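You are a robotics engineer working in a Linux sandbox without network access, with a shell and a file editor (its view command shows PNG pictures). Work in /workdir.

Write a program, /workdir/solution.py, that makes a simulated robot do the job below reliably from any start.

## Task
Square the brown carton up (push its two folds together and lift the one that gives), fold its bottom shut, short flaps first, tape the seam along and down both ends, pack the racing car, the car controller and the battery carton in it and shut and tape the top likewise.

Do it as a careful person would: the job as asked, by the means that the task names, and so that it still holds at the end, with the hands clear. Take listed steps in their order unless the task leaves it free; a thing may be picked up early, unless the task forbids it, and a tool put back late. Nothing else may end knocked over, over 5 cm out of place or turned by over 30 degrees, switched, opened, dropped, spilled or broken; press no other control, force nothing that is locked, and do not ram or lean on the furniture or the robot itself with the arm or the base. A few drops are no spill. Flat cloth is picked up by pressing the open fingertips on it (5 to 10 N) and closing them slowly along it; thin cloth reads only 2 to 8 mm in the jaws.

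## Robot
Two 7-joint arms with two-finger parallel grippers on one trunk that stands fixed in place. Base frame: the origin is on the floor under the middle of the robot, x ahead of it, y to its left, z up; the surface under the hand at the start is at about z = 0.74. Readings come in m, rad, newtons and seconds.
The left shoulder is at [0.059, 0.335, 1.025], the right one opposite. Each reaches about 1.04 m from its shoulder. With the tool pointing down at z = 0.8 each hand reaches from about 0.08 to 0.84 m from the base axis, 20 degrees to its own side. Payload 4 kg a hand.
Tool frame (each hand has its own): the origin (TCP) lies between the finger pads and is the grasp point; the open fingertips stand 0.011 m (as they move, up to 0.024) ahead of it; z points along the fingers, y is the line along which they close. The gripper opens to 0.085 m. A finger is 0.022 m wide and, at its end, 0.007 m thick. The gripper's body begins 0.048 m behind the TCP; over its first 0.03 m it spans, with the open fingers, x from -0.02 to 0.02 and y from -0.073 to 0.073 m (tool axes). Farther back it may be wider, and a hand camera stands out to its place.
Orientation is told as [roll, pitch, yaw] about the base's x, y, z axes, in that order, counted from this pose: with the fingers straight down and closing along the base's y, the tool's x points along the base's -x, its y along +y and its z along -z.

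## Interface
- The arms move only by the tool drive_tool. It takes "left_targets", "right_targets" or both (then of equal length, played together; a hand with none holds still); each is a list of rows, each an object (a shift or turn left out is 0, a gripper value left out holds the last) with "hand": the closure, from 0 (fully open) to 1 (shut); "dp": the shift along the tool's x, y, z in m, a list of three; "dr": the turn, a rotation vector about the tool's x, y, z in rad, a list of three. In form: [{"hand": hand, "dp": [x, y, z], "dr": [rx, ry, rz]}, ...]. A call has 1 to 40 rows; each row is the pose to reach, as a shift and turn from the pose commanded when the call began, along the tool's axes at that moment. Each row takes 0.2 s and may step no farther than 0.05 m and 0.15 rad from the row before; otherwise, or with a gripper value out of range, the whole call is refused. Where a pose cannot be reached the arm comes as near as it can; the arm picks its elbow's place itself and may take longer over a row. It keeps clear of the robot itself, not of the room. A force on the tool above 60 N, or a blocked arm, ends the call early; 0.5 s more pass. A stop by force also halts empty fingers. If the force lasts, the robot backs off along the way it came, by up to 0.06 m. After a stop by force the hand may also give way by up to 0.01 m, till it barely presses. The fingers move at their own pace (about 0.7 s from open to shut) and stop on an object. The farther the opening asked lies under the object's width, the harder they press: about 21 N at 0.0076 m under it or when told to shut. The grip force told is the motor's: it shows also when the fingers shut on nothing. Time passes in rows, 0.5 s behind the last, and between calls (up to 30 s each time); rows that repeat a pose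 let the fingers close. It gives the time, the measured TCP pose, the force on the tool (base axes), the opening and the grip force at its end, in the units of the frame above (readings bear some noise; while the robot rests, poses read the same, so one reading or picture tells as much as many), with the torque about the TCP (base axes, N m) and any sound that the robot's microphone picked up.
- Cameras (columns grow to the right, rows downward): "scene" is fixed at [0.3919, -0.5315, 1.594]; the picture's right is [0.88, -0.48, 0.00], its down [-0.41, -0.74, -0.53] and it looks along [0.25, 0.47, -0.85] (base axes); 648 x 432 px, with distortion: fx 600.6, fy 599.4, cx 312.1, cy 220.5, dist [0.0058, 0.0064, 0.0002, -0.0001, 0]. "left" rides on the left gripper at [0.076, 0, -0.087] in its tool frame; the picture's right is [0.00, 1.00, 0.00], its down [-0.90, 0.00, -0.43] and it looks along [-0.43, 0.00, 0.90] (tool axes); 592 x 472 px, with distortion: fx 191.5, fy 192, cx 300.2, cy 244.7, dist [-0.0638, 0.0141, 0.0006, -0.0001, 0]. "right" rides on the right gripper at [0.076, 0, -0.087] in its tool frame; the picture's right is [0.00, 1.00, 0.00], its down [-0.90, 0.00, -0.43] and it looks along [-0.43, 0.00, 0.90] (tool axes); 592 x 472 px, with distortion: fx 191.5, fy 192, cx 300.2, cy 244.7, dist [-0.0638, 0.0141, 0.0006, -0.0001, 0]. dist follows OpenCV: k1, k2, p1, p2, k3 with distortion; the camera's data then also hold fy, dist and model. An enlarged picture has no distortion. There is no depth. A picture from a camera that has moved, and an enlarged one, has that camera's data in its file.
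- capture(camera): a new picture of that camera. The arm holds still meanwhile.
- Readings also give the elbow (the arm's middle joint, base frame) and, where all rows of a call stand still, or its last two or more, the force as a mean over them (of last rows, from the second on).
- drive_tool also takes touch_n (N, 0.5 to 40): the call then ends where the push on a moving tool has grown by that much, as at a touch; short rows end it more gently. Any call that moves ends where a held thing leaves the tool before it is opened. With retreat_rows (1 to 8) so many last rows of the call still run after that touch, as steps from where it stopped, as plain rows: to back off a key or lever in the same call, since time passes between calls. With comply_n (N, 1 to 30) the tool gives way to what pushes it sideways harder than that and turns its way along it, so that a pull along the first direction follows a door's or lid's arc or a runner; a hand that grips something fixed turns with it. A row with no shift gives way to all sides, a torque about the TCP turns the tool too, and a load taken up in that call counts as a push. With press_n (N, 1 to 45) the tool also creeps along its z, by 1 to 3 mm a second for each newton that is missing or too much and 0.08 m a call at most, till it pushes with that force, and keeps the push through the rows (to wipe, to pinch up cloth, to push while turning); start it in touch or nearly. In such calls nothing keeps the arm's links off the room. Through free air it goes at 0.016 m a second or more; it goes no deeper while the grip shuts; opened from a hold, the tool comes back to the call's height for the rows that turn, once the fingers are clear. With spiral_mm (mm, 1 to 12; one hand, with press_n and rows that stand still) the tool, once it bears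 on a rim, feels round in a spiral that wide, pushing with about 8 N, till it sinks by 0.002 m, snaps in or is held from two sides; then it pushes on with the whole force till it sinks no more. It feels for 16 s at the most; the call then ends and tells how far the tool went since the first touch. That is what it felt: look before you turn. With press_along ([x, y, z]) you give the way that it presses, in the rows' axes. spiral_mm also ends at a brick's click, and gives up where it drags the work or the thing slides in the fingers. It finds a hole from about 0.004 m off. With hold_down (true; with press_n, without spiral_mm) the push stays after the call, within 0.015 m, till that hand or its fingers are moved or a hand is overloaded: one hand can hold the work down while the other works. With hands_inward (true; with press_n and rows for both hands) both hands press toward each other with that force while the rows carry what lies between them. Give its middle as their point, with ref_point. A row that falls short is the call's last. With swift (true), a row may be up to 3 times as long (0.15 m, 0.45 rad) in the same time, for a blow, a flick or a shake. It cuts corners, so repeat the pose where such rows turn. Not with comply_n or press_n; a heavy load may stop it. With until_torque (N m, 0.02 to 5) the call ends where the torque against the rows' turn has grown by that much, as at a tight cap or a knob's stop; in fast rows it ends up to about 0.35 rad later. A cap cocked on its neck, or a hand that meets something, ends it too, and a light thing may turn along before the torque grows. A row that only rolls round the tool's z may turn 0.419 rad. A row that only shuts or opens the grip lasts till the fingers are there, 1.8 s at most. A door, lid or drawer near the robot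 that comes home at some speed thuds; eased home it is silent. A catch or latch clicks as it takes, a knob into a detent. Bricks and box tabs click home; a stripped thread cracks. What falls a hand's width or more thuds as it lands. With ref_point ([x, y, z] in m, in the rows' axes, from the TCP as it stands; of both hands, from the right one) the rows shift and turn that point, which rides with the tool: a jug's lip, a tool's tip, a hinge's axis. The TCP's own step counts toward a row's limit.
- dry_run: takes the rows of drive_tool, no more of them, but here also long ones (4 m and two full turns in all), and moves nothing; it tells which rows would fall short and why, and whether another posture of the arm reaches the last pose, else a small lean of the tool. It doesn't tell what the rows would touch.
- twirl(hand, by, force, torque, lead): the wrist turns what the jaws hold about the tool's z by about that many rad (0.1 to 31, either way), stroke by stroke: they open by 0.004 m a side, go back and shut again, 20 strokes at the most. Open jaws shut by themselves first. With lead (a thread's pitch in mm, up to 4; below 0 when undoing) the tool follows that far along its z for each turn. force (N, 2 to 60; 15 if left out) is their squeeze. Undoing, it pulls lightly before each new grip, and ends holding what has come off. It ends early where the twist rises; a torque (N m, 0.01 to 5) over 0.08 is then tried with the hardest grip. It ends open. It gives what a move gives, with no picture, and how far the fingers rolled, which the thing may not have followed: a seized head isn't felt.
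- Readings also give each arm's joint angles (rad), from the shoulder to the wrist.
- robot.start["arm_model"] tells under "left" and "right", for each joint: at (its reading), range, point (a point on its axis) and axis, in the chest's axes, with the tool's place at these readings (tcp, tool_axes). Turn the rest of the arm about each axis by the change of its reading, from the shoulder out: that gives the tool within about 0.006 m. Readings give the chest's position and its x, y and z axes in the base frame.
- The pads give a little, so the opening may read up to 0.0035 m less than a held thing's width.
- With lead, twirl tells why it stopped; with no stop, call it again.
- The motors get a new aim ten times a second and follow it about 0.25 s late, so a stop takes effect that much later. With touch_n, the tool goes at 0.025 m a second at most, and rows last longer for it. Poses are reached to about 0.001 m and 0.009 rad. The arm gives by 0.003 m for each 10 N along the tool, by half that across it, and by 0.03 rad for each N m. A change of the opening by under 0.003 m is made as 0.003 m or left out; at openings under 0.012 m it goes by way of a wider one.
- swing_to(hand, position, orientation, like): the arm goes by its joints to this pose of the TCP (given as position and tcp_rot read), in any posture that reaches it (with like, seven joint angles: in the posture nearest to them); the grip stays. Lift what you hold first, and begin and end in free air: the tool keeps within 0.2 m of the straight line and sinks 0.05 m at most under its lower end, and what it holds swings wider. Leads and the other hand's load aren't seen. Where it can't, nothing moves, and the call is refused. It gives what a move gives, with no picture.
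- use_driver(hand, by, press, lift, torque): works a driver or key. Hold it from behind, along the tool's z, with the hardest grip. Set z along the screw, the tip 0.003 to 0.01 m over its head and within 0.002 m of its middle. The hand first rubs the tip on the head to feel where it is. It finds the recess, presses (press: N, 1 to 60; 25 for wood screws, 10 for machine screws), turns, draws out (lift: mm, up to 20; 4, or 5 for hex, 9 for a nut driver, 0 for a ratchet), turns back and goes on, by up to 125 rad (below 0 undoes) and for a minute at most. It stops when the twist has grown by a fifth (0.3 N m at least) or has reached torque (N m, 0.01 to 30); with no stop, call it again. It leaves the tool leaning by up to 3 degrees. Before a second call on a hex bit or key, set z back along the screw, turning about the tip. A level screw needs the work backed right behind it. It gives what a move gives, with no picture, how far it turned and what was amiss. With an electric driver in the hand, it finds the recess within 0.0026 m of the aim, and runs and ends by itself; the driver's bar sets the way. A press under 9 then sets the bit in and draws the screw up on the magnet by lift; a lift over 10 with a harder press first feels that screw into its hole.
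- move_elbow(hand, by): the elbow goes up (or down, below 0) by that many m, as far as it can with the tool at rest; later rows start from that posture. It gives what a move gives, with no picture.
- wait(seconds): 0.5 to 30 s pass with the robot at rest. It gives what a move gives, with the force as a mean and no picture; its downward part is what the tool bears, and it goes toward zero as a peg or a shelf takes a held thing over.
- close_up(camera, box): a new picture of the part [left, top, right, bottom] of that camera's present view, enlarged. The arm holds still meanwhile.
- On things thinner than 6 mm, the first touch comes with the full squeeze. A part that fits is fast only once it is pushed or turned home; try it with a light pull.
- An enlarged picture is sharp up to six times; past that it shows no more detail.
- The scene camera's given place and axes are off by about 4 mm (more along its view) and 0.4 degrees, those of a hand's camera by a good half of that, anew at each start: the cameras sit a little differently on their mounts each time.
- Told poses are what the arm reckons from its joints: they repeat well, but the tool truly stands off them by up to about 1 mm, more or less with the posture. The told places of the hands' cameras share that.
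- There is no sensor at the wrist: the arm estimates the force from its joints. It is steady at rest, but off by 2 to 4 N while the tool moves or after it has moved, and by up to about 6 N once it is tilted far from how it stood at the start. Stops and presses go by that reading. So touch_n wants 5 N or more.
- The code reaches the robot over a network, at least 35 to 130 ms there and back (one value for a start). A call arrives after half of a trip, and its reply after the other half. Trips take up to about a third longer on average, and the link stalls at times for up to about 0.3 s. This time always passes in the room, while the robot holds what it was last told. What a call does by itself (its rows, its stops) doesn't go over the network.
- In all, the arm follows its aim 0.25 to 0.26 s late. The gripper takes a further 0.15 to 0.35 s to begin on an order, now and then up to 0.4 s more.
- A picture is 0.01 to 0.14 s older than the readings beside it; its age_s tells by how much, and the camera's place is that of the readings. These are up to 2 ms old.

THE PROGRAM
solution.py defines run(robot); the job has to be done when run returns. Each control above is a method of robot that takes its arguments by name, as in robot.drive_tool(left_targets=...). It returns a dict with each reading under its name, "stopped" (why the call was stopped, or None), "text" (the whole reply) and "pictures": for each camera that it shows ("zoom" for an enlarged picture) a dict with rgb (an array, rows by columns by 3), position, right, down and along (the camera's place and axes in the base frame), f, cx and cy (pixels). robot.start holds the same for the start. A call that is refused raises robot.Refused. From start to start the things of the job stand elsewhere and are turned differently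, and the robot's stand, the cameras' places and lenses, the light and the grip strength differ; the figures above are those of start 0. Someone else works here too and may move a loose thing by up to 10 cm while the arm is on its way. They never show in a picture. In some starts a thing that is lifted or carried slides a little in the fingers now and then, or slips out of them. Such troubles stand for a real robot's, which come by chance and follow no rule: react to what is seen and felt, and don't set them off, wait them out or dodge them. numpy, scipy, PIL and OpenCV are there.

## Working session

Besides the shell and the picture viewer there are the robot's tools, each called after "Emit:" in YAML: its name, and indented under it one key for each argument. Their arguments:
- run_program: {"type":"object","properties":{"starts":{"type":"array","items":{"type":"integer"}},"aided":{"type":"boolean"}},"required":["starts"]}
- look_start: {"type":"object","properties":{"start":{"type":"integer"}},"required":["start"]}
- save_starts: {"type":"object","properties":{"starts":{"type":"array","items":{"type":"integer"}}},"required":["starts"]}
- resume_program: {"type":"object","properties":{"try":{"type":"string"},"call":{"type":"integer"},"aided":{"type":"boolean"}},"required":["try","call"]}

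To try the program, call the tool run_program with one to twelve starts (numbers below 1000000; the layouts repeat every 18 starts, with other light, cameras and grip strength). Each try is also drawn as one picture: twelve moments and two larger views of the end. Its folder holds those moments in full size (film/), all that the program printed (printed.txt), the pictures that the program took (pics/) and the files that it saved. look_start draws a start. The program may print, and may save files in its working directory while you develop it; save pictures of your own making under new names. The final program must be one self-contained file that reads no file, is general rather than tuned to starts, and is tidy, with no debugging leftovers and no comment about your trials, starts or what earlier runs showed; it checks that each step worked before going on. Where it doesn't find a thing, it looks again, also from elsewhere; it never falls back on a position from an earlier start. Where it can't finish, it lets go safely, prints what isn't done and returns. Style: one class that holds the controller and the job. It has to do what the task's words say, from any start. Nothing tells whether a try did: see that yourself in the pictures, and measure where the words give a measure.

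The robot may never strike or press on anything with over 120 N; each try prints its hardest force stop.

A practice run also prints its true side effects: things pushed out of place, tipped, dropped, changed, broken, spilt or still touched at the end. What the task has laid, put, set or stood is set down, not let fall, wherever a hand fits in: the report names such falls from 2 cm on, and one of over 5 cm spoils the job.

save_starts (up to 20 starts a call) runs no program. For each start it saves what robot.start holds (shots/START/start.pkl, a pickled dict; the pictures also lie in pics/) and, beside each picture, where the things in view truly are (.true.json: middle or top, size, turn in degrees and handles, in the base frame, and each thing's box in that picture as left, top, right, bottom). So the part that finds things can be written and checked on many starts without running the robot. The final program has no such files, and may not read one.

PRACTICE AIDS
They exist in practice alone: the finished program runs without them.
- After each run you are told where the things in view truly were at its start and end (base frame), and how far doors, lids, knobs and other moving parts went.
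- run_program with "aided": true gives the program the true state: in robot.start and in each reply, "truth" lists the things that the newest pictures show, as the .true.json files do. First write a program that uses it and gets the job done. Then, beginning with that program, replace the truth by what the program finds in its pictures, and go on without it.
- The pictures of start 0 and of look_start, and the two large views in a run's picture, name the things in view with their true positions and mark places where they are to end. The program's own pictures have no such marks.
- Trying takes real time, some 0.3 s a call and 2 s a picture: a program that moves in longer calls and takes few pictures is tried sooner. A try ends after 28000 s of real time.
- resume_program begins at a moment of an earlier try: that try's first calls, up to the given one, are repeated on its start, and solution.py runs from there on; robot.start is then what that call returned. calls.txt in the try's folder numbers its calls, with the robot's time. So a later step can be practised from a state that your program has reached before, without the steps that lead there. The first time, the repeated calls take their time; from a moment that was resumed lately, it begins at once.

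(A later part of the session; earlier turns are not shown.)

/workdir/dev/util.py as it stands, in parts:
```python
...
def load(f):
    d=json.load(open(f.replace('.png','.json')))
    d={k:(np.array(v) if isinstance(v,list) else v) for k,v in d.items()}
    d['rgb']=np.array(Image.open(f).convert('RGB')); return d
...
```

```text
truly, at the start (base frame, m): racing car middle [0.453, 0.103, 0.758], turned 137.0 degrees; brown carton inside top [0.456, -0.153, 0.828], turned -138.0 degrees; car controller middle [0.568, 0.074, 0.756], turned -101.0 degrees; battery carton middle [0.674, 0.05, 0.766], turned -16.0 degrees; brown carton back top flap middle [0.422, -0.369, 0.752], turned to 0.0 degrees (shut 90.0, open 0.0); brown carton front top flap middle [0.548, -0.256, 0.742], turned to 0.0 degrees (shut 90.0, open 0.0); brown carton left top flap middle [0.572, -0.229, 0.749], turned to 0.0 degrees (shut 90.0, open 0.0); brown carton right top flap middle [0.393, -0.39, 0.745], turned to -0.0 degrees (shut 90.0, open 0.0); brown carton back wall middle [0.359, -0.299, 0.752], turned to 178.0 degrees (shut 90.0, open 0.0); brown carton left wall middle [0.512, -0.162, 0.749], turned to 2.0 degrees (shut 90.0, open 0.0); brown carton right wall middle [0.333, -0.323, 0.745], turned to 2.0 degrees (shut 90.0, open 0.0); red tape gun middle [0.544, -0.578, 0.769], turned -7.0 degrees; brown carton left bottom flap middle [0.451, -0.095, 0.749], turned to 0.0 degrees (shut 90.0, open 0.0); spoiler middle [0.565, 0.255, 0.771], turned -90.0 degrees; brown carton back bottom flap middle [0.296, -0.229, 0.752], turned to 0.0 degrees (shut 90.0, open 0.0); brown carton front bottom flap middle [0.423, -0.116, 0.742], turned to 0.0 degrees (shut 90.0, open 0.0)
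truly, at the end (base frame, m): brown carton middle [0.478, -0.058, 0.792], turned 19.0 degrees; spoiler middle [0.565, 0.255, 0.771], turned -90.0 degrees; lamp bar middle [0.52, 0.328, 0.76], turned -90.0 degrees; aerial tube middle [0.6, 0.385, 0.818], turned -90.0 degrees; bumper middle [0.52, 0.392, 0.762], turned -90.0 degrees; red tape gun middle [0.546, -0.578, 0.769], turned -7.0 degrees; bumper middle [0.52, 0.442, 0.762], turned -90.0 degrees; truck body middle [0.693, 0.335, 0.784], turned -90.0 degrees; brown carton back top flap middle [0.515, -0.183, 0.843], turned to 90.3 degrees (shut 90.0, open 0.0); brown carton back wall middle [0.529, -0.224, 0.792], turned to 88.6 degrees (shut 90.0, open 0.0); brown carton left top flap middle [0.429, -0.168, 0.839], turned to 90.0 degrees (shut 90.0, open 0.0); brown carton front top flap middle [0.491, -0.099, 0.843], turned to 90.3 degrees (shut 90.0, open 0.0); brown carton left wall middle [0.388, -0.181, 0.792], turned to 91.4 degrees (shut 90.0, open 0.0); brown carton right top flap middle [0.578, -0.115, 0.839], turned to 90.0 degrees (shut 90.0, open 0.0)
truly, parts that move: brown carton back top flap turns from 90 (shut) to 0 (open) degrees: 0 at the start, -0.8 to 90.3 on the way, 90.3 at the end; brown carton front top flap turns from 90 (shut) to 0 (open) degrees: 0 at the start, -1.8 to 90.3 on the way, 90.3 at the end; brown carton left top flap turns from 90 (shut) to 0 (open) degrees: 0 at the start, 0 to 91.3 on the way, 90 at the end; brown carton right top flap turns from 90 (shut) to 0 (open) degrees: -0 at the start, -0 to 91.5 on the way, 90 at the end; brown carton back wall turns from 90 (shut) to 0 (open) degrees: 178 at the start, 45.9 to 178 on the way, 88.6 at the end; brown carton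 left wall turns from 90 (shut) to 0 (open) degrees: 2 at the start, 2 to 134.1 on the way, 91.4 at the end; brown carton right wall turns from 90 (shut) to 0 (open) degrees: 2 at the start, 2 to 134.1 on the way, 91.4 at the end; brown carton left bottom flap turns from 90 (shut) to 0 (open) degrees: 0 at the start, 0 to 91.4 on the way, 89.7 at the end
The carton is packed and taped.

start 43: the program ran to its end; ended at 736 s after 345 calls; force stops 0; side effects: none; picture: runs/079_start43/film.png
truly, at the start (base frame, m): racing car middle [0.557, 0.139, 0.758], turned 8.0 degrees; brown carton inside top [0.525, -0.042, 0.828], turned -139.0 degrees; car controller middle [0.733, 0.003, 0.756], turned 105.0 degrees; battery carton middle [0.844, 0.135, 0.766], turned 151.0 degrees; spoiler middle [0.665, 0.255, 0.771], turned -90.0 degrees; lamp bar middle [0.62, 0.328, 0.76], turned -90.0 degrees; brown carton back top flap middle [0.487, -0.258, 0.752], turned to 0.0 degrees (shut 90.0, open 0.0); bumper middle [0.62, 0.392, 0.762], turned -90.0 degrees; brown carton back wall middle [0.426, -0.187, 0.752], turned to 178.0 degrees (shut 90.0, open 0.0); brown carton right top flap middle [0.458, -0.278, 0.745], turned to -0.0 degrees (shut 90.0, open 0.0); aerial tube middle [0.7, 0.385, 0.818], turned -90.0 degrees; brown carton right wall middle [0.399, -0.21, 0.745], turned to 2.0 degrees (shut 90.0, open 0.0); brown carton left bottom flap middle [0.522, 0.015, 0.749], turned to 0.0 degrees (shut 90.0, open 0.0); bumper middle [0.62, 0.442, 0.762], turned -90.0 degrees; brown carton front bottom flap middle [0.493, -0.005, 0.742], turned to 0.0 degrees (shut 90.0, open 0.0); brown carton front top flap middle [0.616, -0.146,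 0.742], turned to 0.0 degrees (shut 90.0, open 0.0)
truly, at the end (base frame, m): brown carton middle [0.472, -0.062, 0.792], turned 19.0 degrees; spoiler middle [0.665, 0.255, 0.771], turned -90.0 degrees; lamp bar middle [0.62, 0.328, 0.76], turned -90.0 degrees; bumper middle [0.62, 0.392, 0.762], turned -90.0 degrees; red tape gun middle [0.618, -0.579, 0.769], turned 8.0 degrees; aerial tube middle [0.7, 0.385, 0.818], turned -90.0 degrees; brown carton back top flap middle [0.513, -0.186, 0.843], turned to 90.2 degrees (shut 90.0, open 0.0); brown carton back wall middle [0.527, -0.227, 0.792], turned to 89.7 degrees (shut 90.0, open 0.0); bumper middle [0.62, 0.442, 0.762], turned -90.0 degrees; brown carton left top flap middle [0.425, -0.17, 0.839], turned to 90.0 degrees (shut 90.0, open 0.0); brown carton front top flap middle [0.486, -0.103, 0.843], turned to 90.3 degrees (shut 90.0, open 0.0); brown carton left wall middle [0.384, -0.184, 0.792], turned to 90.3 degrees (shut 90.0, open 0.0); brown carton right top flap middle [0.574, -0.119, 0.839], turned to 90.0 degrees (shut 90.0, open 0.0); truck body middle [0.793, 0.335, 0.784], turned -90.0 degrees
truly, parts that move: brown carton back top flap turns from 90 (shut) to 0 (open) degrees: 0 at the start, -1.1 to 90.3 on the way, 90.2 at the end; brown carton back wall turns from 90 (shut) to 0 (open) degrees: 178 at the start, 46.2 to 178 on the way, 89.7 at the end; brown carton right top flap turns from 90 (shut) to 0 (open) degrees: -0 at the start, -0 to 90.1 on the way, 90 at the end; brown carton right wall turns from 90 (shut) to 0 (open) degrees: 2 at the start, 2 to 133.8 on the way, 90.3 at the end; brown carton left bottom flap turns from 90 (shut) to 0 (open) degrees: 0 at the start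, 0 to 90.9 on the way, 89.7 at the end; brown carton front bottom flap turns from 90 (shut) to 0 (open) degrees: 0 at the start, -1.5 to 90.3 on the way, 90 at the end; brown carton front top flap turns from 90 (shut) to 0 (open) degrees: 0 at the start, -1.2 to 90.3 on the way, 90.3 at the end; brown carton left wall turns from 90 (shut) to 0 (open) degrees: 2 at the start, 2 to 133.8 on the way, 90.3 at the end
Trouble: a move ended early: the car controller slipped out of the fingers
The carton is packed and taped.

start 44: the program ran to its end; ended at 966 s after 534 calls; force stops 0; side effects: parcel car on the floor; picture: runs/079_start44/film.png
truly, at the start (base frame, m): racing car middle [0.407, 0.065, 0.758], turned 96.0 degrees; brown carton inside top [0.599, -0.01, 0.828], turned -119.0 degrees; car controller middle [0.515, 0.179, 0.756], turned -117.0 degrees; battery carton middle [0.787, 0.203, 0.766], turned -27.0 degrees; brown carton back bottom flap middle [0.474, -0.135, 0.752], turned to 0.0 degrees (shut 90.0, open 0.0); brown carton right bottom flap middle [0.461, -0.168, 0.745], turned to -0.0 degrees (shut 90.0, open 0.0); brown carton back wall middle [0.557, -0.18, 0.752], turned to 178.0 degrees (shut 90.0, open 0.0); brown carton right wall middle [0.54, -0.211, 0.745], turned to 2.0 degrees (shut 90.0, open 0.0); spoiler middle [0.615, 0.355, 0.771], turned -90.0 degrees; lamp bar middle [0.57, 0.428, 0.76], turned -90.0 degrees; brown carton back top flap middle [0.639, -0.225, 0.752], turned to 0.0 degrees (shut 90.0, open 0.0); brown carton right top flap middle [0.619, -0.254, 0.745], turned to -0.0 degrees (shut 90.0, open 0.0); brown carton front bottom flap middle [0.556, 0.014, 0.742], turned to 0.0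 degrees (shut 90.0, open 0.0); aerial tube middle [0.65, 0.485, 0.818], turned -90.0 degrees; bumper middle [0.57, 0.492, 0.762], turned -90.0 degrees; brown carton left bottom flap middle [0.576, 0.043, 0.749], turned to 0.0 degrees (shut 90.0, open 0.0)
truly, at the end (base frame, m): brown carton middle [0.521, -0.041, 0.792], turned 18.0 degrees; brown carton inside top [0.548, -0.123, 0.748], turned 18.0 degrees; car controller middle [0.377, 0.4, 0.756], turned -180.0 degrees; battery carton middle [0.375, 0.311, 0.766], turned -180.0 degrees; red tape gun middle [0.539, -0.477, 0.769], turned -13.0 degrees; brown carton front top flap middle [0.523, -0.046, 0.886], turned to 7.7 degrees (shut 90.0, open 0.0); brown carton back top flap middle [0.571, -0.202, 0.886], turned to 6.1 degrees (shut 90.0, open 0.0); brown carton left top flap middle [0.431, -0.162, 0.882], turned to 0.0 degrees (shut 90.0, open 0.0); brown carton back wall middle [0.572, -0.207, 0.792], turned to 89.0 degrees (shut 90.0, open 0.0); brown carton right top flap middle [0.662, -0.085, 0.882], turned to 0.0 degrees (shut 90.0, open 0.0); brown carton left wall middle [0.431, -0.162, 0.792], turned to 91.0 degrees (shut 90.0, open 0.0)
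truly, parts that move: brown carton back bottom flap turns from 90 (shut) to 0 (open) degrees: 0 at the start, -1.4 to 90.3 on the way, 90 at the end; brown carton right bottom flap turns from 90 (shut) to 0 (open) degrees: -0 at the start, -0 to 91.3 on the way, 89.8 at the end; brown carton back wall turns from 90 (shut) to 0 (open) degrees: 178 at the start, 45.7 to 178 on the way, 89 at the end; brown carton right wall turns from 90 (shut) to 0 (open) degrees: 2 at the start, 2 to 134.3 on the way, 91 at the end; brown carton back top flap turns from 90 (shut) to 0 (open) degrees: 0 at the start, -1.3 to 13.3 on the way, 6.1 at the end; brown carton right top flap turns from 90 (shut) to 0 (open) degrees: -0 at the start, -0 to -0 on the way, 0 at the end; brown carton front bottom flap turns from 90 (shut) to 0 (open) degrees: 0 at the start, -1.5 to 90.3 on the way, 90 at the end; brown carton left bottom flap turns from 90 (shut) to 0 (open) degrees: 0 at the start, 0 to 91.3 on the way, 89.8 at the end
Trouble: the racing car is not to be seen
Trouble: the racing car is not to be seen
Trouble: it found no way there; nothing moved
Trouble: the carton is not between the hands
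Trouble: a thing has not come down to its place: stopped in row 3 (left hand): the force on the tool changed by as much as was asked; the commanded pose now lies on the row's line, as far along as the tool got
Trouble: a thing has not come down to its place: stopped in row 3 (left hand): the force on the tool changed by as much as was asked; the commanded pose now lies on the row's line, as far along as the tool got
While letting go: a move ended early: the racing car slipped out of the fingers
Trouble: the racing car is not to be seen
Trouble: the racing car is not to be seen
Trouble: the racing car is not to be seen
Trouble: the racing car is not to be seen
Trouble: the racing car is not to be seen
Trouble: the racing car is not to be seen
Trouble: the racing car is not to be seen
Trouble: the racing car is not to be seen
Not done: pack the goods, fold its top, tape its top

start 45: the program ran to its end; ended at 707 s after 330 calls; force stops 0; side effects: none; picture: runs/079_start45/film.png
truly, at the start (base frame, m): racing car middle [0.49, -0.032, 0.758], turned -116.0 degrees; brown carton inside top [0.614, -0.191, 0.828], turned -108.0 degrees; car controller middle [0.821, 0.06, 0.756], turned 111.0 degrees; battery carton middle [0.692, 0.096, 0.766], turned 150.0 degrees; brown carton back bottom flap middle [0.513, -0.336, 0.752], turned to 0.0 degrees (shut 90.0, open 0.0); brown carton right bottom flap middle [0.506, -0.371, 0.745], turned to -0.0 degrees (shut 90.0, open 0.0); brown carton front bottom flap middle [0.567, -0.175, 0.742], turned to 0.0 degrees (shut 90.0, open 0.0); brown carton back wall middle [0.602, -0.366, 0.752], turned to 178.0 degrees (shut 90.0, open 0.0); brown carton left bottom flap middle [0.582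, -0.143, 0.749], turned to 0.0 degrees (shut 90.0, open 0.0); spoiler middle [0.615, 0.205, 0.771], turned -90.0 degrees; brown carton right wall middle [0.591, -0.399, 0.745], turned to 2.0 degrees (shut 90.0, open 0.0); lamp bar middle [0.57, 0.278, 0.76], turned -90.0 degrees; brown carton left wall middle [0.667, -0.171, 0.749], turned to 2.0 degrees (shut 90.0, open 0.0); brown carton back top flap middle [0.691, -0.396, 0.752], turned to 0.0 degrees (shut 90.0, open 0.0); aerial tube middle [0.65, 0.335, 0.818], turned -90.0 degrees; bumper middle [0.57, 0.342, 0.762], turned -90.0 degrees
truly, at the end (base frame, m): brown carton middle [0.478, -0.06, 0.792], turned 19.0 degrees; lamp bar middle [0.57, 0.278, 0.76], turned -90.0 degrees; spoiler middle [0.615, 0.205, 0.771], turned -90.0 degrees; red tape gun middle [0.514, -0.572, 0.769], turned -3.0 degrees; bumper middle [0.57, 0.342, 0.762], turned -90.0 degrees; aerial tube middle [0.65, 0.335, 0.818], turned -90.0 degrees; bumper middle [0.57, 0.392, 0.762], turned -90.0 degrees; brown carton back top flap middle [0.518, -0.184, 0.843], turned to 90.3 degrees (shut 90.0, open 0.0); brown carton back wall middle [0.532, -0.225, 0.792], turned to 89.3 degrees (shut 90.0, open 0.0); brown carton left top flap middle [0.431, -0.169, 0.839], turned to 90.0 degrees (shut 90.0, open 0.0); truck body middle [0.743, 0.285, 0.784], turned -90.0 degrees; brown carton front top flap middle [0.492, -0.101, 0.843], turned to 90.3 degrees (shut 90.0, open 0.0); brown carton left wall middle [0.39, -0.182, 0.792], turned to 90.7 degrees (shut 90.0, open 0.0); brown carton right top flap middle [0.579, -0.117, 0.839], turned to 90.0 degrees (shut 90.0, open 0.0)
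truly, parts that move: brown carton back bottom flap turns from 90 (shut) to 0 (open) degrees: 0 at the start, -1.4 to 90.3 on the way, 90 at the end; brown carton right bottom flap turns from 90 (shut) to 0 (open) degrees: -0 at the start, -0 to 91.5 on the way, 89.7 at the end; brown carton front bottom flap turns from 90 (shut) to 0 (open) degrees: 0 at the start, -1.5 to 90.3 on the way, 90 at the end; brown carton back wall turns from 90 (shut) to 0 (open) degrees: 178 at the start, 46.5 to 178 on the way, 89.3 at the end; brown carton left bottom flap turns from 90 (shut) to 0 (open) degrees: 0 at the start, 0 to 91.7 on the way, 89.7 at the end; brown carton right wall turns from 90 (shut) to 0 (open) degrees: 2 at the start, 2 to 133.5 on the way, 90.7 at the end; brown carton left wall turns from 90 (shut) to 0 (open) degrees: 2 at the start, 2 to 133.5 on the way, 90.7 at the end; brown carton back top flap turns from 90 (shut) to 0 (open) degrees: 0 at the start, -1.1 to 90.3 on the way, 90.3 at the end
The carton is packed and taped.

start 46: the program ran to its end; ended at 702 s after 329 calls; force stops 0; side effects: none; picture: runs/079_start46/film.png
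truly, at the start (base frame, m): racing car middle [0.462, -0.021, 0.758], turned 88.0 degrees; brown carton inside top [0.606, -0.169, 0.828], turned -94.0 degrees; car controller middle [0.622, 0.028, 0.756], turned 127.0 degrees; battery carton middle [0.763, 0.071, 0.766], turned 60.0 degrees; spoiler middle [0.615, 0.205, 0.771], turned -90.0 degrees; lamp bar middle [0.57, 0.278, 0.76], turned -90.0 degrees; bumper middle [0.57, 0.342, 0.762], turned -90.0 degrees; aerial tube middle [0.65, 0.335, 0.818], turned -90.0 degrees; brown carton front bottom flap middle [0.557, -0.166, 0.742], turned to 0.0 degrees (shut 90.0, open 0.0); brown carton left bottom flap middle [0.563, -0.131, 0.749], turned to 0.0 degrees (shut 90.0, open 0.0); brown carton back bottom flap middle [0.547, -0.335, 0.752], turned to 0.0 degrees (shut 90.0, open 0.0); bumper middle [0.57, 0.392, 0.762], turned -90.0 degrees; brown carton right bottom flap middle [0.549, -0.37, 0.745], turned to -0.0 degrees (shut 90.0, open 0.0); brown carton left wall middle [0.653, -0.136, 0.749], turned to 2.0 degrees (shut 90.0, open 0.0); brown carton back wall middle [0.641, -0.341, 0.752], turned to 178.0 degrees (shut 90.0, open 0.0); truck body middle [0.743, 0.285, 0.784], turned -90.0 degrees
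truly, at the end (base frame, m): brown carton middle [0.479, -0.059, 0.792], turned 19.0 degrees; lamp bar middle [0.57, 0.278, 0.76], turned -90.0 degrees; spoiler middle [0.615, 0.205, 0.771], turned -90.0 degrees; bumper middle [0.57, 0.342, 0.762], turned -90.0 degrees; aerial tube middle [0.65, 0.335, 0.818], turned -90.0 degrees; bumper middle [0.57, 0.392, 0.762], turned -90.0 degrees; red tape gun middle [0.615, -0.536, 0.769], turned 15.0 degrees; brown carton back top flap middle [0.522, -0.182, 0.843], turned to 90.2 degrees (shut 90.0, open 0.0); brown carton back wall middle [0.536, -0.223, 0.792], turned to 90.1 degrees (shut 90.0, open 0.0); brown carton left top flap middle [0.433, -0.167, 0.839], turned to 90.0 degrees (shut 90.0, open 0.0); truck body middle [0.743, 0.285, 0.784], turned -90.0 degrees; brown carton front top flap middle [0.493, -0.1, 0.843], turned to 90.3 degrees (shut 90.0, open 0.0); brown carton left wall middle [0.393, -0.181, 0.792], turned to 89.9 degrees (shut 90.0, open 0.0); brown carton right top flap middle [0.582, -0.115, 0.839], turned to 90.0 degrees (shut 90.0, open 0.0)
truly, parts that move: brown carton front bottom flap turns from 90 (shut) to 0 (open) degrees: 0 at the start, -1.5 to 90.3 on the way, 90 at the end; brown carton left bottom flap turns from 90 (shut) to 0 (open) degrees: 0 at the start, 0 to 90.7 on the way, 89.7 at the end; brown carton back bottom flap turns from 90 (shut) to 0 (open) degrees: 0 at the start, -1.4 to 90.3 on the way, 90 at the end; brown carton right bottom flap turns from 90 (shut) to 0 (open) degrees: -0 at the start, -0 to 90.5 on the way, 89.7 at the end; brown carton left wall turns from 90 (shut) to 0 (open) degrees: 2 at the start, 2 to 133.2 on the way, 89.9 at the end; brown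 carton back wall turns from 90 (shut) to 0 (open) degrees: 178 at the start, 46.8 to 178 on the way, 90.1 at the end; brown carton right wall turns from 90 (shut) to 0 (open) degrees: 2 at the start, 2 to 133.2 on the way, 89.9 at the end; brown carton right top flap turns from 90 (shut) to 0 (open) degrees: -0 at the start, -0 to 90.2 on the way, 90 at the end
The carton is packed and taped.

start 47: the program ran to its end; ended at 726 s after 359 calls; force stops 0; side effects: none; picture: runs/079_start47/film.png
truly, at the start (base frame, m): racing car middle [0.54, 0.094, 0.758], turned -82.0 degrees; brown carton inside top [0.6, -0.11, 0.828], turned -123.0 degrees; car controller middle [0.428, -0.005, 0.756], turned -64.0 degrees; battery carton middle [0.672, 0.124, 0.766], turned -89.0 degrees; brown carton back bottom flap middle [0.466, -0.226, 0.752], turned to 0.0 degrees (shut 90.0, open 0.0); brown carton back wall middle [0.545, -0.277, 0.752], turned to 178.0 degrees (shut 90.0, open 0.0); brown carton right bottom flap middle [0.45, -0.257, 0.745], turned to -0.0 degrees (shut 90.0, open 0.0); brown carton right wall middle [0.526, -0.306, 0.745], turned to 2.0 degrees (shut 90.0, open 0.0); brown carton back top flap middle [0.624, -0.328, 0.752], turned to 0.0 degrees (shut 90.0, open 0.0); brown carton right top flap middle [0.601, -0.355, 0.745], turned to -0.0 degrees (shut 90.0, open 0.0); brown carton front bottom flap middle [0.558, -0.083, 0.742], turned to 0.0 degrees (shut 90.0, open 0.0); brown carton left bottom flap middle [0.581, -0.056, 0.749], turned to 0.0 degrees (shut 90.0, open 0.0); brown carton left wall middle [0.656, -0.105, 0.749], turned to 2.0 degrees (shut 90.0, open 0.0); spoiler middle [0.615, 0.255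, 0.771], turned -90.0 degrees; brown carton front top flap middle [0.716, -0.185, 0.742], turned to 0.0 degrees (shut 90.0, open 0.0); lamp bar middle [0.57, 0.328, 0.76], turned -90.0 degrees
truly, at the end (base frame, m): brown carton middle [0.477, -0.061, 0.792], turned 20.0 degrees; spoiler middle [0.615, 0.255, 0.771], turned -90.0 degrees; lamp bar middle [0.57, 0.328, 0.76], turned -90.0 degrees; aerial tube middle [0.65, 0.385, 0.818], turned -90.0 degrees; bumper middle [0.57, 0.392, 0.762], turned -90.0 degrees; bumper middle [0.57, 0.442, 0.762], turned -90.0 degrees; brown carton back top flap middle [0.519, -0.184, 0.843], turned to 90.2 degrees (shut 90.0, open 0.0); red tape gun middle [0.657, -0.523, 0.769], turned 1.0 degrees; brown carton back wall middle [0.534, -0.225, 0.792], turned to 89.4 degrees (shut 90.0, open 0.0); brown carton left top flap middle [0.432, -0.17, 0.839], turned to 90.0 degrees (shut 90.0, open 0.0); brown carton front top flap middle [0.492, -0.101, 0.843], turned to 90.3 degrees (shut 90.0, open 0.0); truck body middle [0.743, 0.335, 0.784], turned -90.0 degrees; brown carton left wall middle [0.391, -0.184, 0.792], turned to 90.6 degrees (shut 90.0, open 0.0); brown carton right top flap middle [0.579, -0.115, 0.839], turned to 90.0 degrees (shut 90.0, open 0.0)
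truly, parts that move: brown carton back bottom flap turns from 90 (shut) to 0 (open) degrees: 0 at the start, -1.4 to 90.3 on the way, 90 at the end; brown carton back wall turns from 90 (shut) to 0 (open) degrees: 178 at the start, 45.7 to 178 on the way, 89.4 at the end; brown carton right bottom flap turns from 90 (shut) to 0 (open) degrees: -0 at the start, -0 to 91.4 on the way, 89.7 at the end; brown carton right wall turns from 90 (shut) to 0 (open) degrees: 2 at the start, 2 to 134.3 on the way, 90.6 at the end; brown carton back top flap turns from 90 (shut) to 0 (open) degrees: 0 at the start, -1 to 90.3 on the way, 90.2 at the end; brown carton right top flap turns from 90 (shut) to 0 (open) degrees: -0 at the start, -0 to 90.7 on the way, 90 at the end; brown carton front bottom flap turns from 90 (shut) to 0 (open) degrees: 0 at the start, -1.5 to 90.3 on the way, 90 at the end; brown carton left bottom flap turns from 90 (shut) to 0 (open) degrees: 0 at the start, 0 to 91.1 on the way, 89.7 at the end
Trouble: a move ended early: the racing car slipped out of the fingers
Trouble: a move ended early: the battery carton slipped out of the fingers
The carton is packed and taped.
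```

View /workdir/runs/079_start44/film.png

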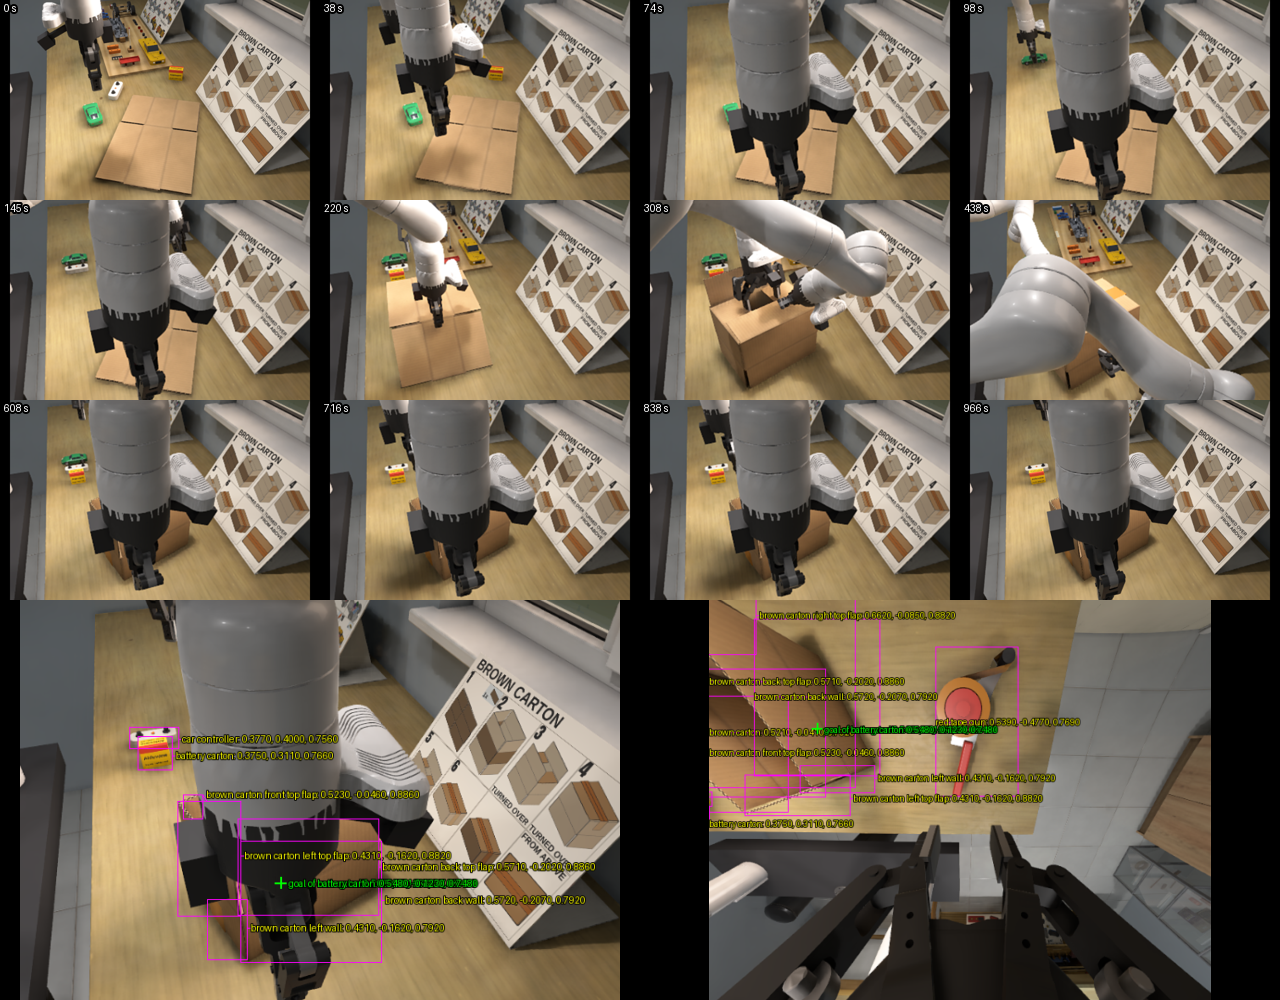

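```bash
cd /workdir; cp solution.py tmp/solution_079.py; ls runs/079_start44 runs/079_start44/pics | head -150 | tr '\n' ' '; head -c 5000 runs/079_start44/calls.txt
```

```text
runs/079_start44: calls.txt film film.png pics printed.txt solution.py  runs/079_start44/pics: 000_left.json 000_left.png 000_right.json 000_right.png 000_scene.json 000_scene.png 005_left.json 005_left.png 006_right.json 006_right.png 009_left.json 009_left.png 010_right.json 010_right.png 012_left.json 012_left.png 014_left.json 014_left.png 017_left.json 017_left.png 019_left.json 019_left.png 022_left.json 022_left.png 024_left.json 024_left.png 031_left.json 031_left.png 033_left.json 033_left.png 036_left.json 036_left.png 038_left.json 038_left.png 041_left.json 041_left.png 043_left.json 043_left.png 050_left.json 050_left.png 052_left.json 052_left.png 054_left.json 054_left.png 057_left.json 057_left.png 059_left.json 059_left.png 062_left.json 062_left.png 065_left.json 065_left.png 078_left.json 078_left.png 082_left.json 082_left.png 094_left.json 094_left.png 098_left.json 098_left.png 102_left.json 102_left.png 104_left.json 104_left.png 108_left.json 108_left.png 121_right.json 121_right.png 123_right.json 123_right.png 132_right.json 132_right.png 147_right.json 147_right.png 149_right.json 149_right.png 163_right.json 163_right.png 166_right.json 166_right.png 176_right.json 176_right.png 195_right.json 195_right.png 197_right.json 197_right.png 199_right.json 199_right.png 202_right.json 202_right.png 205_right.json 205_right.png 210_right.json 210_right.png 212_right.json 212_right.png 223_right.json 223_right.png 234_right.json 234_right.png 243_right.json 243_right.png 245_left.json 245_left.png 247_right.json 247_right.png 249_right.json 249_right.png 269_right.json 269_right.png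 279_right.json 279_right.png 294_right.json 294_right.png 296_right.json 296_right.png 298_right.json 298_right.png 300_right.json 300_right.png 302_right.json 302_right.png 305_left.json 305_left.png 308_left.json 308_left.png 328_right.json 328_right.png 330_right.json 330_right.png 332_right.json 332_right.png 336_left.json 336_left.png 339_left.json 339_left.png 356_right.json 356_right.png 358_right.json 358_right.png 360_right.json 1 5.4 s drive_tool
2 11.0 s drive_tool
3 11.0 s capture
4 11.1 s capture
5 16.9 s drive_tool
6 17.0 s capture
7 17.1 s capture
8 19.4 s drive_tool
9 19.5 s capture
10 21.2 s drive_tool
11 21.3 s capture
12 24.5 s drive_tool
13 24.6 s capture
14 28.1 s drive_tool
15 28.2 s capture
16 31.9 s drive_tool
17 32.0 s capture
18 35.5 s drive_tool
19 35.5 s capture
20 37.5 s drive_tool
21 38.9 s drive_tool
22 41.8 s drive_tool
23 44.3 s drive_tool
24 44.4 s capture
25 46.9 s drive_tool
26 47.0 s capture
27 49.4 s drive_tool
28 49.5 s capture
29 53.0 s drive_tool
30 53.1 s capture
31 56.8 s drive_tool
32 56.9 s capture
33 60.3 s drive_tool
34 60.4 s capture
35 62.3 s drive_tool
36 63.7 s drive_tool
37 66.5 s drive_tool
38 68.2 s drive_tool
39 68.3 s capture
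40 70.1 s drive_tool
41 70.2 s capture
42 71.5 s drive_tool
43 71.6 s capture
44 74.0 s drive_tool
45 74.1 s capture
46 75.7 s drive_tool
47 75.8 s capture
48 79.1 s drive_tool
49 79.2 s capture
50 82.2 s drive_tool
51 83.6 s drive_tool
52 83.6 s capture
53 86.8 s drive_tool
54 88.7 s drive_tool
55 89.7 s drive_tool
56 92.6 s drive_tool
57 95.4 s drive_tool
58 97.2 s drive_tool
59 98.3 s drive_tool
60 99.9 s drive_tool
61 102.2 s drive_tool
62 102.3 s capture
63 104.7 s drive_tool
64 106.1 s drive_tool
65 106.2 s capture
66 109.4 s drive_tool
67 111.2 s drive_tool
68 112.2 s drive_tool
69 114.5 s drive_tool
70 116.3 s drive_tool
71 118.1 s drive_tool
72 119.2 s drive_tool
73 120.8 s drive_tool
74 123.4 s drive_tool
75 123.4 s capture
76 128.9 s drive_tool
77 130.6 s drive_tool
78 130.6 s capture
79 132.0 s drive_tool
80 136.8 s drive_tool
81 136.9 s capture
82 138.3 s drive_tool
83 138.4 s capture
84 143.3 s drive_tool
85 144.8 s drive_tool
86 144.9 s capture
87 148.1 s drive_tool
88 149.5 s drive_tool
89 150.4 s drive_tool
90 155.1 s drive_tool
91 156.1 s drive_tool
92 157.8 s drive_tool
93 159.0 s drive_tool
94 160.5 s drive_tool
95 162.1 s drive_tool
96 166.5 s drive_tool
97 166.5 s capture
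98 172.6 s drive_tool
99 172.6 s capture
100 177.8 s drive_tool
101 179.3 s drive_tool
102 184.9 s drive_tool
103 186.1 s drive_tool
104 187.2 s drive_tool
105 189.2 s drive_tool
106 189.2 s capture
107 192.1 s drive_tool
108 193.0 s drive_tool
109 194.6 s drive_tool
110 196.3 s drive_tool
111 203.9 s drive_tool
112 204.7 s drive_tool
113 206.7 s drive_tool
114 210.6 s drive_tool
115 220.2 s wait
116 224.8 s drive_tool
117 225.9 s drive_tool
118 227.6 s drive_tool
119 227.7 s capture
120 228.6 s drive_tool
121 228.7 s capture
122 232.2 s drive_tool
123 239.3 s drive_tool
124 242.0 s drive_tool
125 243.5 s drive_tool
126 247.9 s drive_tool
127 249.7 s drive_tool
128 251.0 s drive_tool
129 252.1 s drive_tool
130 253.8 s drive_tool
131 258.2 s drive_tool
132 260.8 s drive_tool
133 260.9 s capture
134 261.8 s drive_tool
135 261.8 s capture
136 265.7 s drive_tool
137 268.7 s drive_tool
138 270.3 s drive_tool
139 274.6 s drive_tool
140 276.0 s drive_tool
141 277.0 s drive_tool
142 279.3 s drive_tool
143 282.9 s drive_tool
144 283.0 s capture
145 289.9 s drive_tool
146 292.9 s drive_tool
147 297.7 s drive_tool
148 298.5 s drive_tool
149 300.1 s drive_tool
150 303.2 s drive_tool
151 308.4 s drive_tool
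152 310.5 s drive_tool
153 313.6 s drive_tool
154 315.4 s drive_tool
155 320.1 s drive_tool
156 322.4 s drive_tool
157 323.9 s drive_tool
158 326.9 s drive_tool
159 330.5 s drive_tool
160 330.6 s capture
161 331.6 s drive_tool
162 331.6 s capture
163 335.3 s drive_tool
164 335.4 s capture
165 336.6 s drive_tool
166 338.2 s drive_tool
167 338.2 s capture
168 341.4 s drive_tool
169 342.8 s drive_tool
170 342.9 s capture
171 347.7 s drive_tool
172 348.9 s drive_tool
173 351.8 s drive_tool
174 351.9 s capture
175 354.4 s drive_tool
176 354.5 s capture
177 355.9 s drive_tool
178 358.5 s drive_tool
179 360.1 s drive_tool
180 363.4 s drive_tool
181 365.4 s drive_tool
182 369.2 s drive_tool
183 371.4 s drive_tool
184 374.1 s drive_tool
185 376.1 s drive_tool
186 376.1 s capture
187 378.5 s drive_tool
188 379.7 s drive_tool
189 381.9 s drive_tool
190 383.0 s drive_tool
191 383.8 s drive_tool
192 384.9 s drive_tool
193 386.9 s drive_tool
194 389.3 s drive_tool
195 391.8 s drive_tool
196 391.9 s capture
197 393.5 s drive_tool
198 398.3 s drive_tool
199 400.1 s drive_tool
200 402.0 s drive_tool
201 402.8 s drive_tool
202 406.9 s drive_tool
203 411.1 s drive_tool
204 411.2 s capture
205 415.6 s drive_tool
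206 415.7 s capture
207 419.7 s drive_tool
208 419.7 s capture
209 425.3 s drive_tool
210 425.4 s capture
211 432.1 s drive_tool
212 437.8 s drive_tool
213 440.4 s drive_tool
214 442.3 s drive_tool
215 449.6 s drive_tool
216 451.3 s drive_tool
217 452.7 s drive_tool
218 454.1 s drive_tool
219 455.2 s drive_tool
220 457.8 s drive_tool
221 462.3 s drive_tool
222 463.7 s drive_tool
223 465.1 s drive_tool
224 465.9 s drive_tool
225 481.2 s swing_to
226 484.7 s drive_tool
227 484.8 s capture
228 490.8 s drive_tool
229 496.5 s drive_tool
230 498.4 s drive_tool
231 499.8 s drive_tool
232 501.1 s drive_to
```

```bash
cd /workdir; cat src/c_sight.py
```

```text
    # ------------------------------------------------------------------ looking for things

    def survey(self):
        """Look down on the table with both hands, turn them round and look again."""
        self.retire(*HANDS)
        for shift in (0, -0.06):
            views = {hand: [] for hand in HANDS}
            for camera in (-X, X):
                self.reach(*[self.view(hand, np.array([0.53 + shift, y, TABLE]), 0.41, camera)
                             for hand, y in zip(HANDS, (0.10, -0.34))], jaws={"left": 0, "right": 0})
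                for hand in HANDS:
                    views[hand].append(self.picture(hand))
            if all([self.calibrate(hand, views[hand]) for hand in HANDS]):
                break
        for name in GOODS:
            self.places[name] = self.see_good(views["left"][1], name) or self.see_good(views["left"][0], name)
        self.places["tape gun"] = self.see_gun(views["right"][0]) or self.see_gun(views["right"][1])

    def find(self, name):
        """The place of the gun or of one of the goods: sought where it was, beside that, then all over."""
        hand, see = ("left", partial(self.see_good, name=name)) if name in GOODS else ("right", self.see_gun)
        close = 0.33 if name in GOODS else 0.37

        def look(spot, distance):
            self.reach(**{hand: self.view(hand, np.array([*spot[:2], TABLE + 0.03]), distance, X)}, jaws={hand: 0})
            return see(self.picture(hand))

        last = self.places.get(name)
        spots = [np.add(last[:2], shift) for shift in ((-0.02, 0), (-0.08, 0.08), (0.06, -0.08))] if last else []
        for count, spot in enumerate(spots + LOOKOUTS[hand]):
            place = look(spot, close if count < len(spots) else 0.4)
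            if place:
                if math.dist(place[:2], spot) > 0.06:
                    place = look((place[0] - 0.02, place[1]), close) or place
                self.places[name] = place
                return place
        raise RuntimeError(f"the {name} is not to be seen")

    def look_for_carton(self, shape, guess, spread=16, held=False):
        """The carton's place if it has a given shape, else None. The left hand may be holding it."""
        height, aimed = SHAPES[shape][0], guess
        for count in range(5):
            middle, s, l = self.frame(aimed, height)
            side = math.copysign(1, l @ heading(60)) * (-1 if count in (2, 4) else 1)
            eye = middle + (0.05 * held + 0.04 * (count > 2)) * s
            self.reach(right=self.view("right", eye, min(0.41, 1.24 - height), side * l), jaws={"right": 0})
            place, sure = self.see_carton(self.picture("right"), shape, aimed, 90 if count > 1 and not held else spread)
            if sure and (count > 1 or self.near(place, aimed, 0.05, 20)):
                self.places["carton"] = place
                return place
            aimed = place if sure or (shape == "flat" and count < 2) else guess
        return None

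    def find_carton(self, shape, **options):
        place = self.look_for_carton(shape, self.places["carton"], **options)
        if place is None:
            raise RuntimeError(f"the carton is not to be seen {shape}")
        return place

    def goods_inside(self, carton):
        """The goods that show in the open carton, from above or, against glare, from its right."""
        middle, _, l = self.frame(carton, SHAPES["open"][0])
        seen = []
        for aside in (0, 0.15):
            self.reach(right=self.view("right", middle - aside * l, 0.31, l))
            seen += self.see_packed(self.picture("right"), carton)
        return seen

    def is_taped(self, seam):
        """Look at both ends of a seam, from a second point where the first shows no tape."""
        top, s, l = seam
        for hand, end in zip(HANDS, (-1, 1)):
            for out, up in ((0.21, 0.15), (0.23, 0.2)):
                poses = {other: self.aside(other) for other in HANDS}
                poses[hand] = self.view(hand, top + end * out * s - 0.02 * l, up, -l)
                self.reach(**poses, jaws={hand: 0})
                if self.see_tape(self.picture(hand), seam, end):
                    break
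            else:
                return False
        return True

    def take(self, hand, name, choose):
        """Close a hand on a thing, after a last look that it still lies where it was found.

        choose(place) gives the hand's pose, the width to be gripped and the pose to end in.
        """
        margin, self.misses = 0.016 if self.misses else 0.03, self.misses + 1
        place, confirmed = self.find(name), False
        for _ in range(5):
            pose, width, end = choose(place)
            above = self.raised(hand, pose, 0.2 if name in GOODS else 0.25)
            self.reach(**{hand: above}, jaws={hand: min(width + margin, JAWS)})
            self.go(**{hand: shifted(pose, 0.065 * Z)})
            if self.lies_at(self.picture(hand), name, place) or confirmed:
                break
            self.go(**{hand: above})
            seen = self.find(name)
            place, confirmed = seen, self.near(seen, place, 0.007, 7)
        else:
            raise RuntimeError(f"the {name} does not stay in its place")
        self.lower(**{hand: pose})
        self.grip(hand, 0)
        self.note("took")
        if abs(self.opening(hand) - width) > 0.007:
            raise RuntimeError(f"the fingers have not closed on the {name}")
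        self.loads[hand], self.taken_at, self.misses = (name, self.opening(hand)), pose, 0
        return place, pose, end
```

```bash
cd /workdir; sed -n '232,420p' runs/079_start44/calls.txt | awk '{printf "%s:%s:%s ", $1,$2,substr($4,1,3)}'; echo; cat runs/079_start44/printed.txt | head -12; ls runs/079_start44/film; cat dev/mont.py; python3 - <<'E'
import json
print(json.load(open('/workdir/runs/079_start44/pics/005_left.json')))
E
```

```text
232:501.1:dri 233:502.7:dri 234:507.5:dri 235:511.1:dri 236:511.1:cap 237:517.1:dri 238:523.0:dri 239:524.7:dri 240:526.1:dri 241:532.9:dri 242:534.6:dri 243:536.7:dri 244:537.9:dri 245:539.3:dri 246:541.2:dri 247:545.2:dri 248:548.8:dri 249:548.8:cap 250:550.7:dri 251:550.7:cap 252:551.6:dri 253:551.7:cap 254:552.8:dri 255:552.8:cap 256:555.0:dri 257:555.0:cap 258:558.6:dri 259:561.0:dri 260:561.0:cap 261:562.5:dri 262:563.9:dri 263:564.0:cap 264:567.2:dri 265:569.0:dri 266:570.0:dri 267:573.5:dri 268:575.6:dri 269:577.6:dri 270:579.4:dri 271:580.6:dri 272:582.0:dri 273:586.0:dri 274:587.6:dri 275:589.3:dri 276:590.3:dri 277:592.2:dri 278:593.6:dri 279:595.7:dri 280:598.5:dri 281:602.0:dri 282:602.1:cap 283:603.0:dri 284:603.0:cap 285:604.4:dri 286:604.5:cap 287:608.1:dri 288:611.2:dri 289:611.3:cap 290:612.8:dri 291:614.2:dri 292:614.2:cap 293:617.4:dri 294:619.3:dri 295:620.2:dri 296:623.8:dri 297:625.9:dri 298:628.0:dri 299:629.8:dri 300:631.0:dri 301:632.5:dri 302:635.3:dri 303:636.6:dri 304:637.8:dri 305:638.9:dri 306:639.9:dri 307:643.5:dri 308:643.5:cap 309:644.5:dri 310:644.5:cap 311:645.9:dri 312:646.0:cap 313:649.6:dri 314:651.1:dri 315:651.2:cap 316:652.4:dri 317:652.5:cap 318:654.2:dri 319:654.3:cap 320:656.4:dri 321:656.5:cap 322:658.5:dri 323:658.6:cap 324:661.0:dri 325:661.1:cap 326:664.8:dri 327:664.8:cap 328:668.6:dri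 329:668.7:cap 330:672.8:dri 331:672.9:cap 332:674.1:dri 333:676.2:dri 334:679.1:dri 335:682.6:dri 336:682.7:cap 337:683.6:dri 338:683.7:cap 339:685.9:dri 340:686.0:cap 341:689.6:dri 342:691.1:dri 343:691.2:cap 344:692.4:dri 345:692.4:cap 346:694.8:dri 347:694.8:cap 348:696.8:dri 349:696.9:cap 350:699.4:dri 351:699.5:cap 352:701.9:dri 353:701.9:cap 354:705.5:dri 355:705.5:cap 356:709.3:dri 357:709.4:cap 358:713.7:dri 359:713.8:cap 360:715.7:dri 361:717.1:dri 362:720.6:dri 363:724.2:dri 364:724.2:cap 365:725.1:dri 366:725.2:cap 367:726.6:dri 368:726.7:cap 369:730.3:dri 370:731.8:dri 371:731.9:cap 372:733.2:dri 373:733.3:cap 374:735.7:dri 375:735.7:cap 376:738.5:dri 377:738.5:cap 378:740.6:dri 379:740.6:cap 380:743.8:dri 381:743.9:cap 382:747.4:dri 383:747.5:cap 384:750.5:dri 385:750.5:cap 386:754.0:dri 387:754.0:cap 388:755.4:dri 389:757.5:dri 390:760.3:dri 391:764.0:dri 392:764.0:cap 393:764.9:dri 394:765.0:cap 395:766.4:dri 396:766.5:cap 397:770.1:dri 398:771.6:dri 399:771.7:cap 400:773.6:dri 401:773.7:cap 402:776.1:dri 403:776.1:cap 404:778.9:dri 405:778.9:cap 406:781.5:dri 407:781.5:cap 408:784.0:dri 409:784.0:cap 410:787.6:dri 411:787.6:cap 412:791.4:dri 413:791.5:cap 414:795.6:dri 415:795.7:cap 416:798.0:dri 417:799.4:dri 418:802.2:dri 419:805.7:dri 420:805.8:cap 
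Trouble: the racing car is not to be seen
Trouble: the racing car is not to be seen
Trouble: it found no way there; nothing moved
Trouble: the carton is not between the hands
Trouble: a thing has not come down to its place: stopped in row 3 (left hand): the force on the tool changed by as much as was asked; the commanded pose now lies on the row's line, as far along as the tool got
Trouble: a thing has not come down to its place: stopped in row 3 (left hand): the force on the tool changed by as much as was asked; the commanded pose now lies on the row's line, as far along as the tool got
While letting go: a move ended early: the racing car slipped out of the fingers
Trouble: the racing car is not to be seen
Trouble: the racing car is not to be seen
Trouble: the racing car is not to be seen
Trouble: the racing car is not to be seen
Trouble: the racing car is not to be seen
00_0s.png
01_38s.png
02_74s.png
03_98s.png
04_145s.png
05_220s.png
06_308s.png
07_438s.png
08_608s.png
09_716s.png
10_838s.png
11_966s.png
import sys
from PIL import Image, ImageDraw
# usage: mont.py out cols scale files...
out,cols,sc=sys.argv[1],int(sys.argv[2]),float(sys.argv[3]); fs=sys.argv[4:]
ims=[Image.open(f).convert('RGB') for f in fs]
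ims=[i.resize((int(i.width*sc),int(i.height*sc)),Image.LANCZOS) for i in ims]
w=max(i.width for i in ims);h=max(i.height for i in ims)
W=Image.new('RGB',(w*min(cols,len(ims)),h*((len(ims)+cols-1)//cols)))
for k,(i,f) in enumerate(zip(ims,fs)):
    ImageDraw.Draw(i).text((3,3),f.split('/')[-1][:-4],fill=(255,255,0)); W.paste(i,((k%cols)*w,(k//cols)*h))
W.save(out)
{'position': [0.5292, 0.0989, 1.1506], 'right': [0.0006, 1.0, -0.0029], 'down': [0.9024, 0.0006, 0.4308], 'along': [0.4308, -0.0029, -0.9024], 'f': 191.5, 'cx': 300.2, 'cy': 244.7, 'fy': 192.0, 'dist': [-0.0638, 0.0141, 0.0006, -0.0001, 0], 'model': 'radial', 'age_s': 0.047}
```

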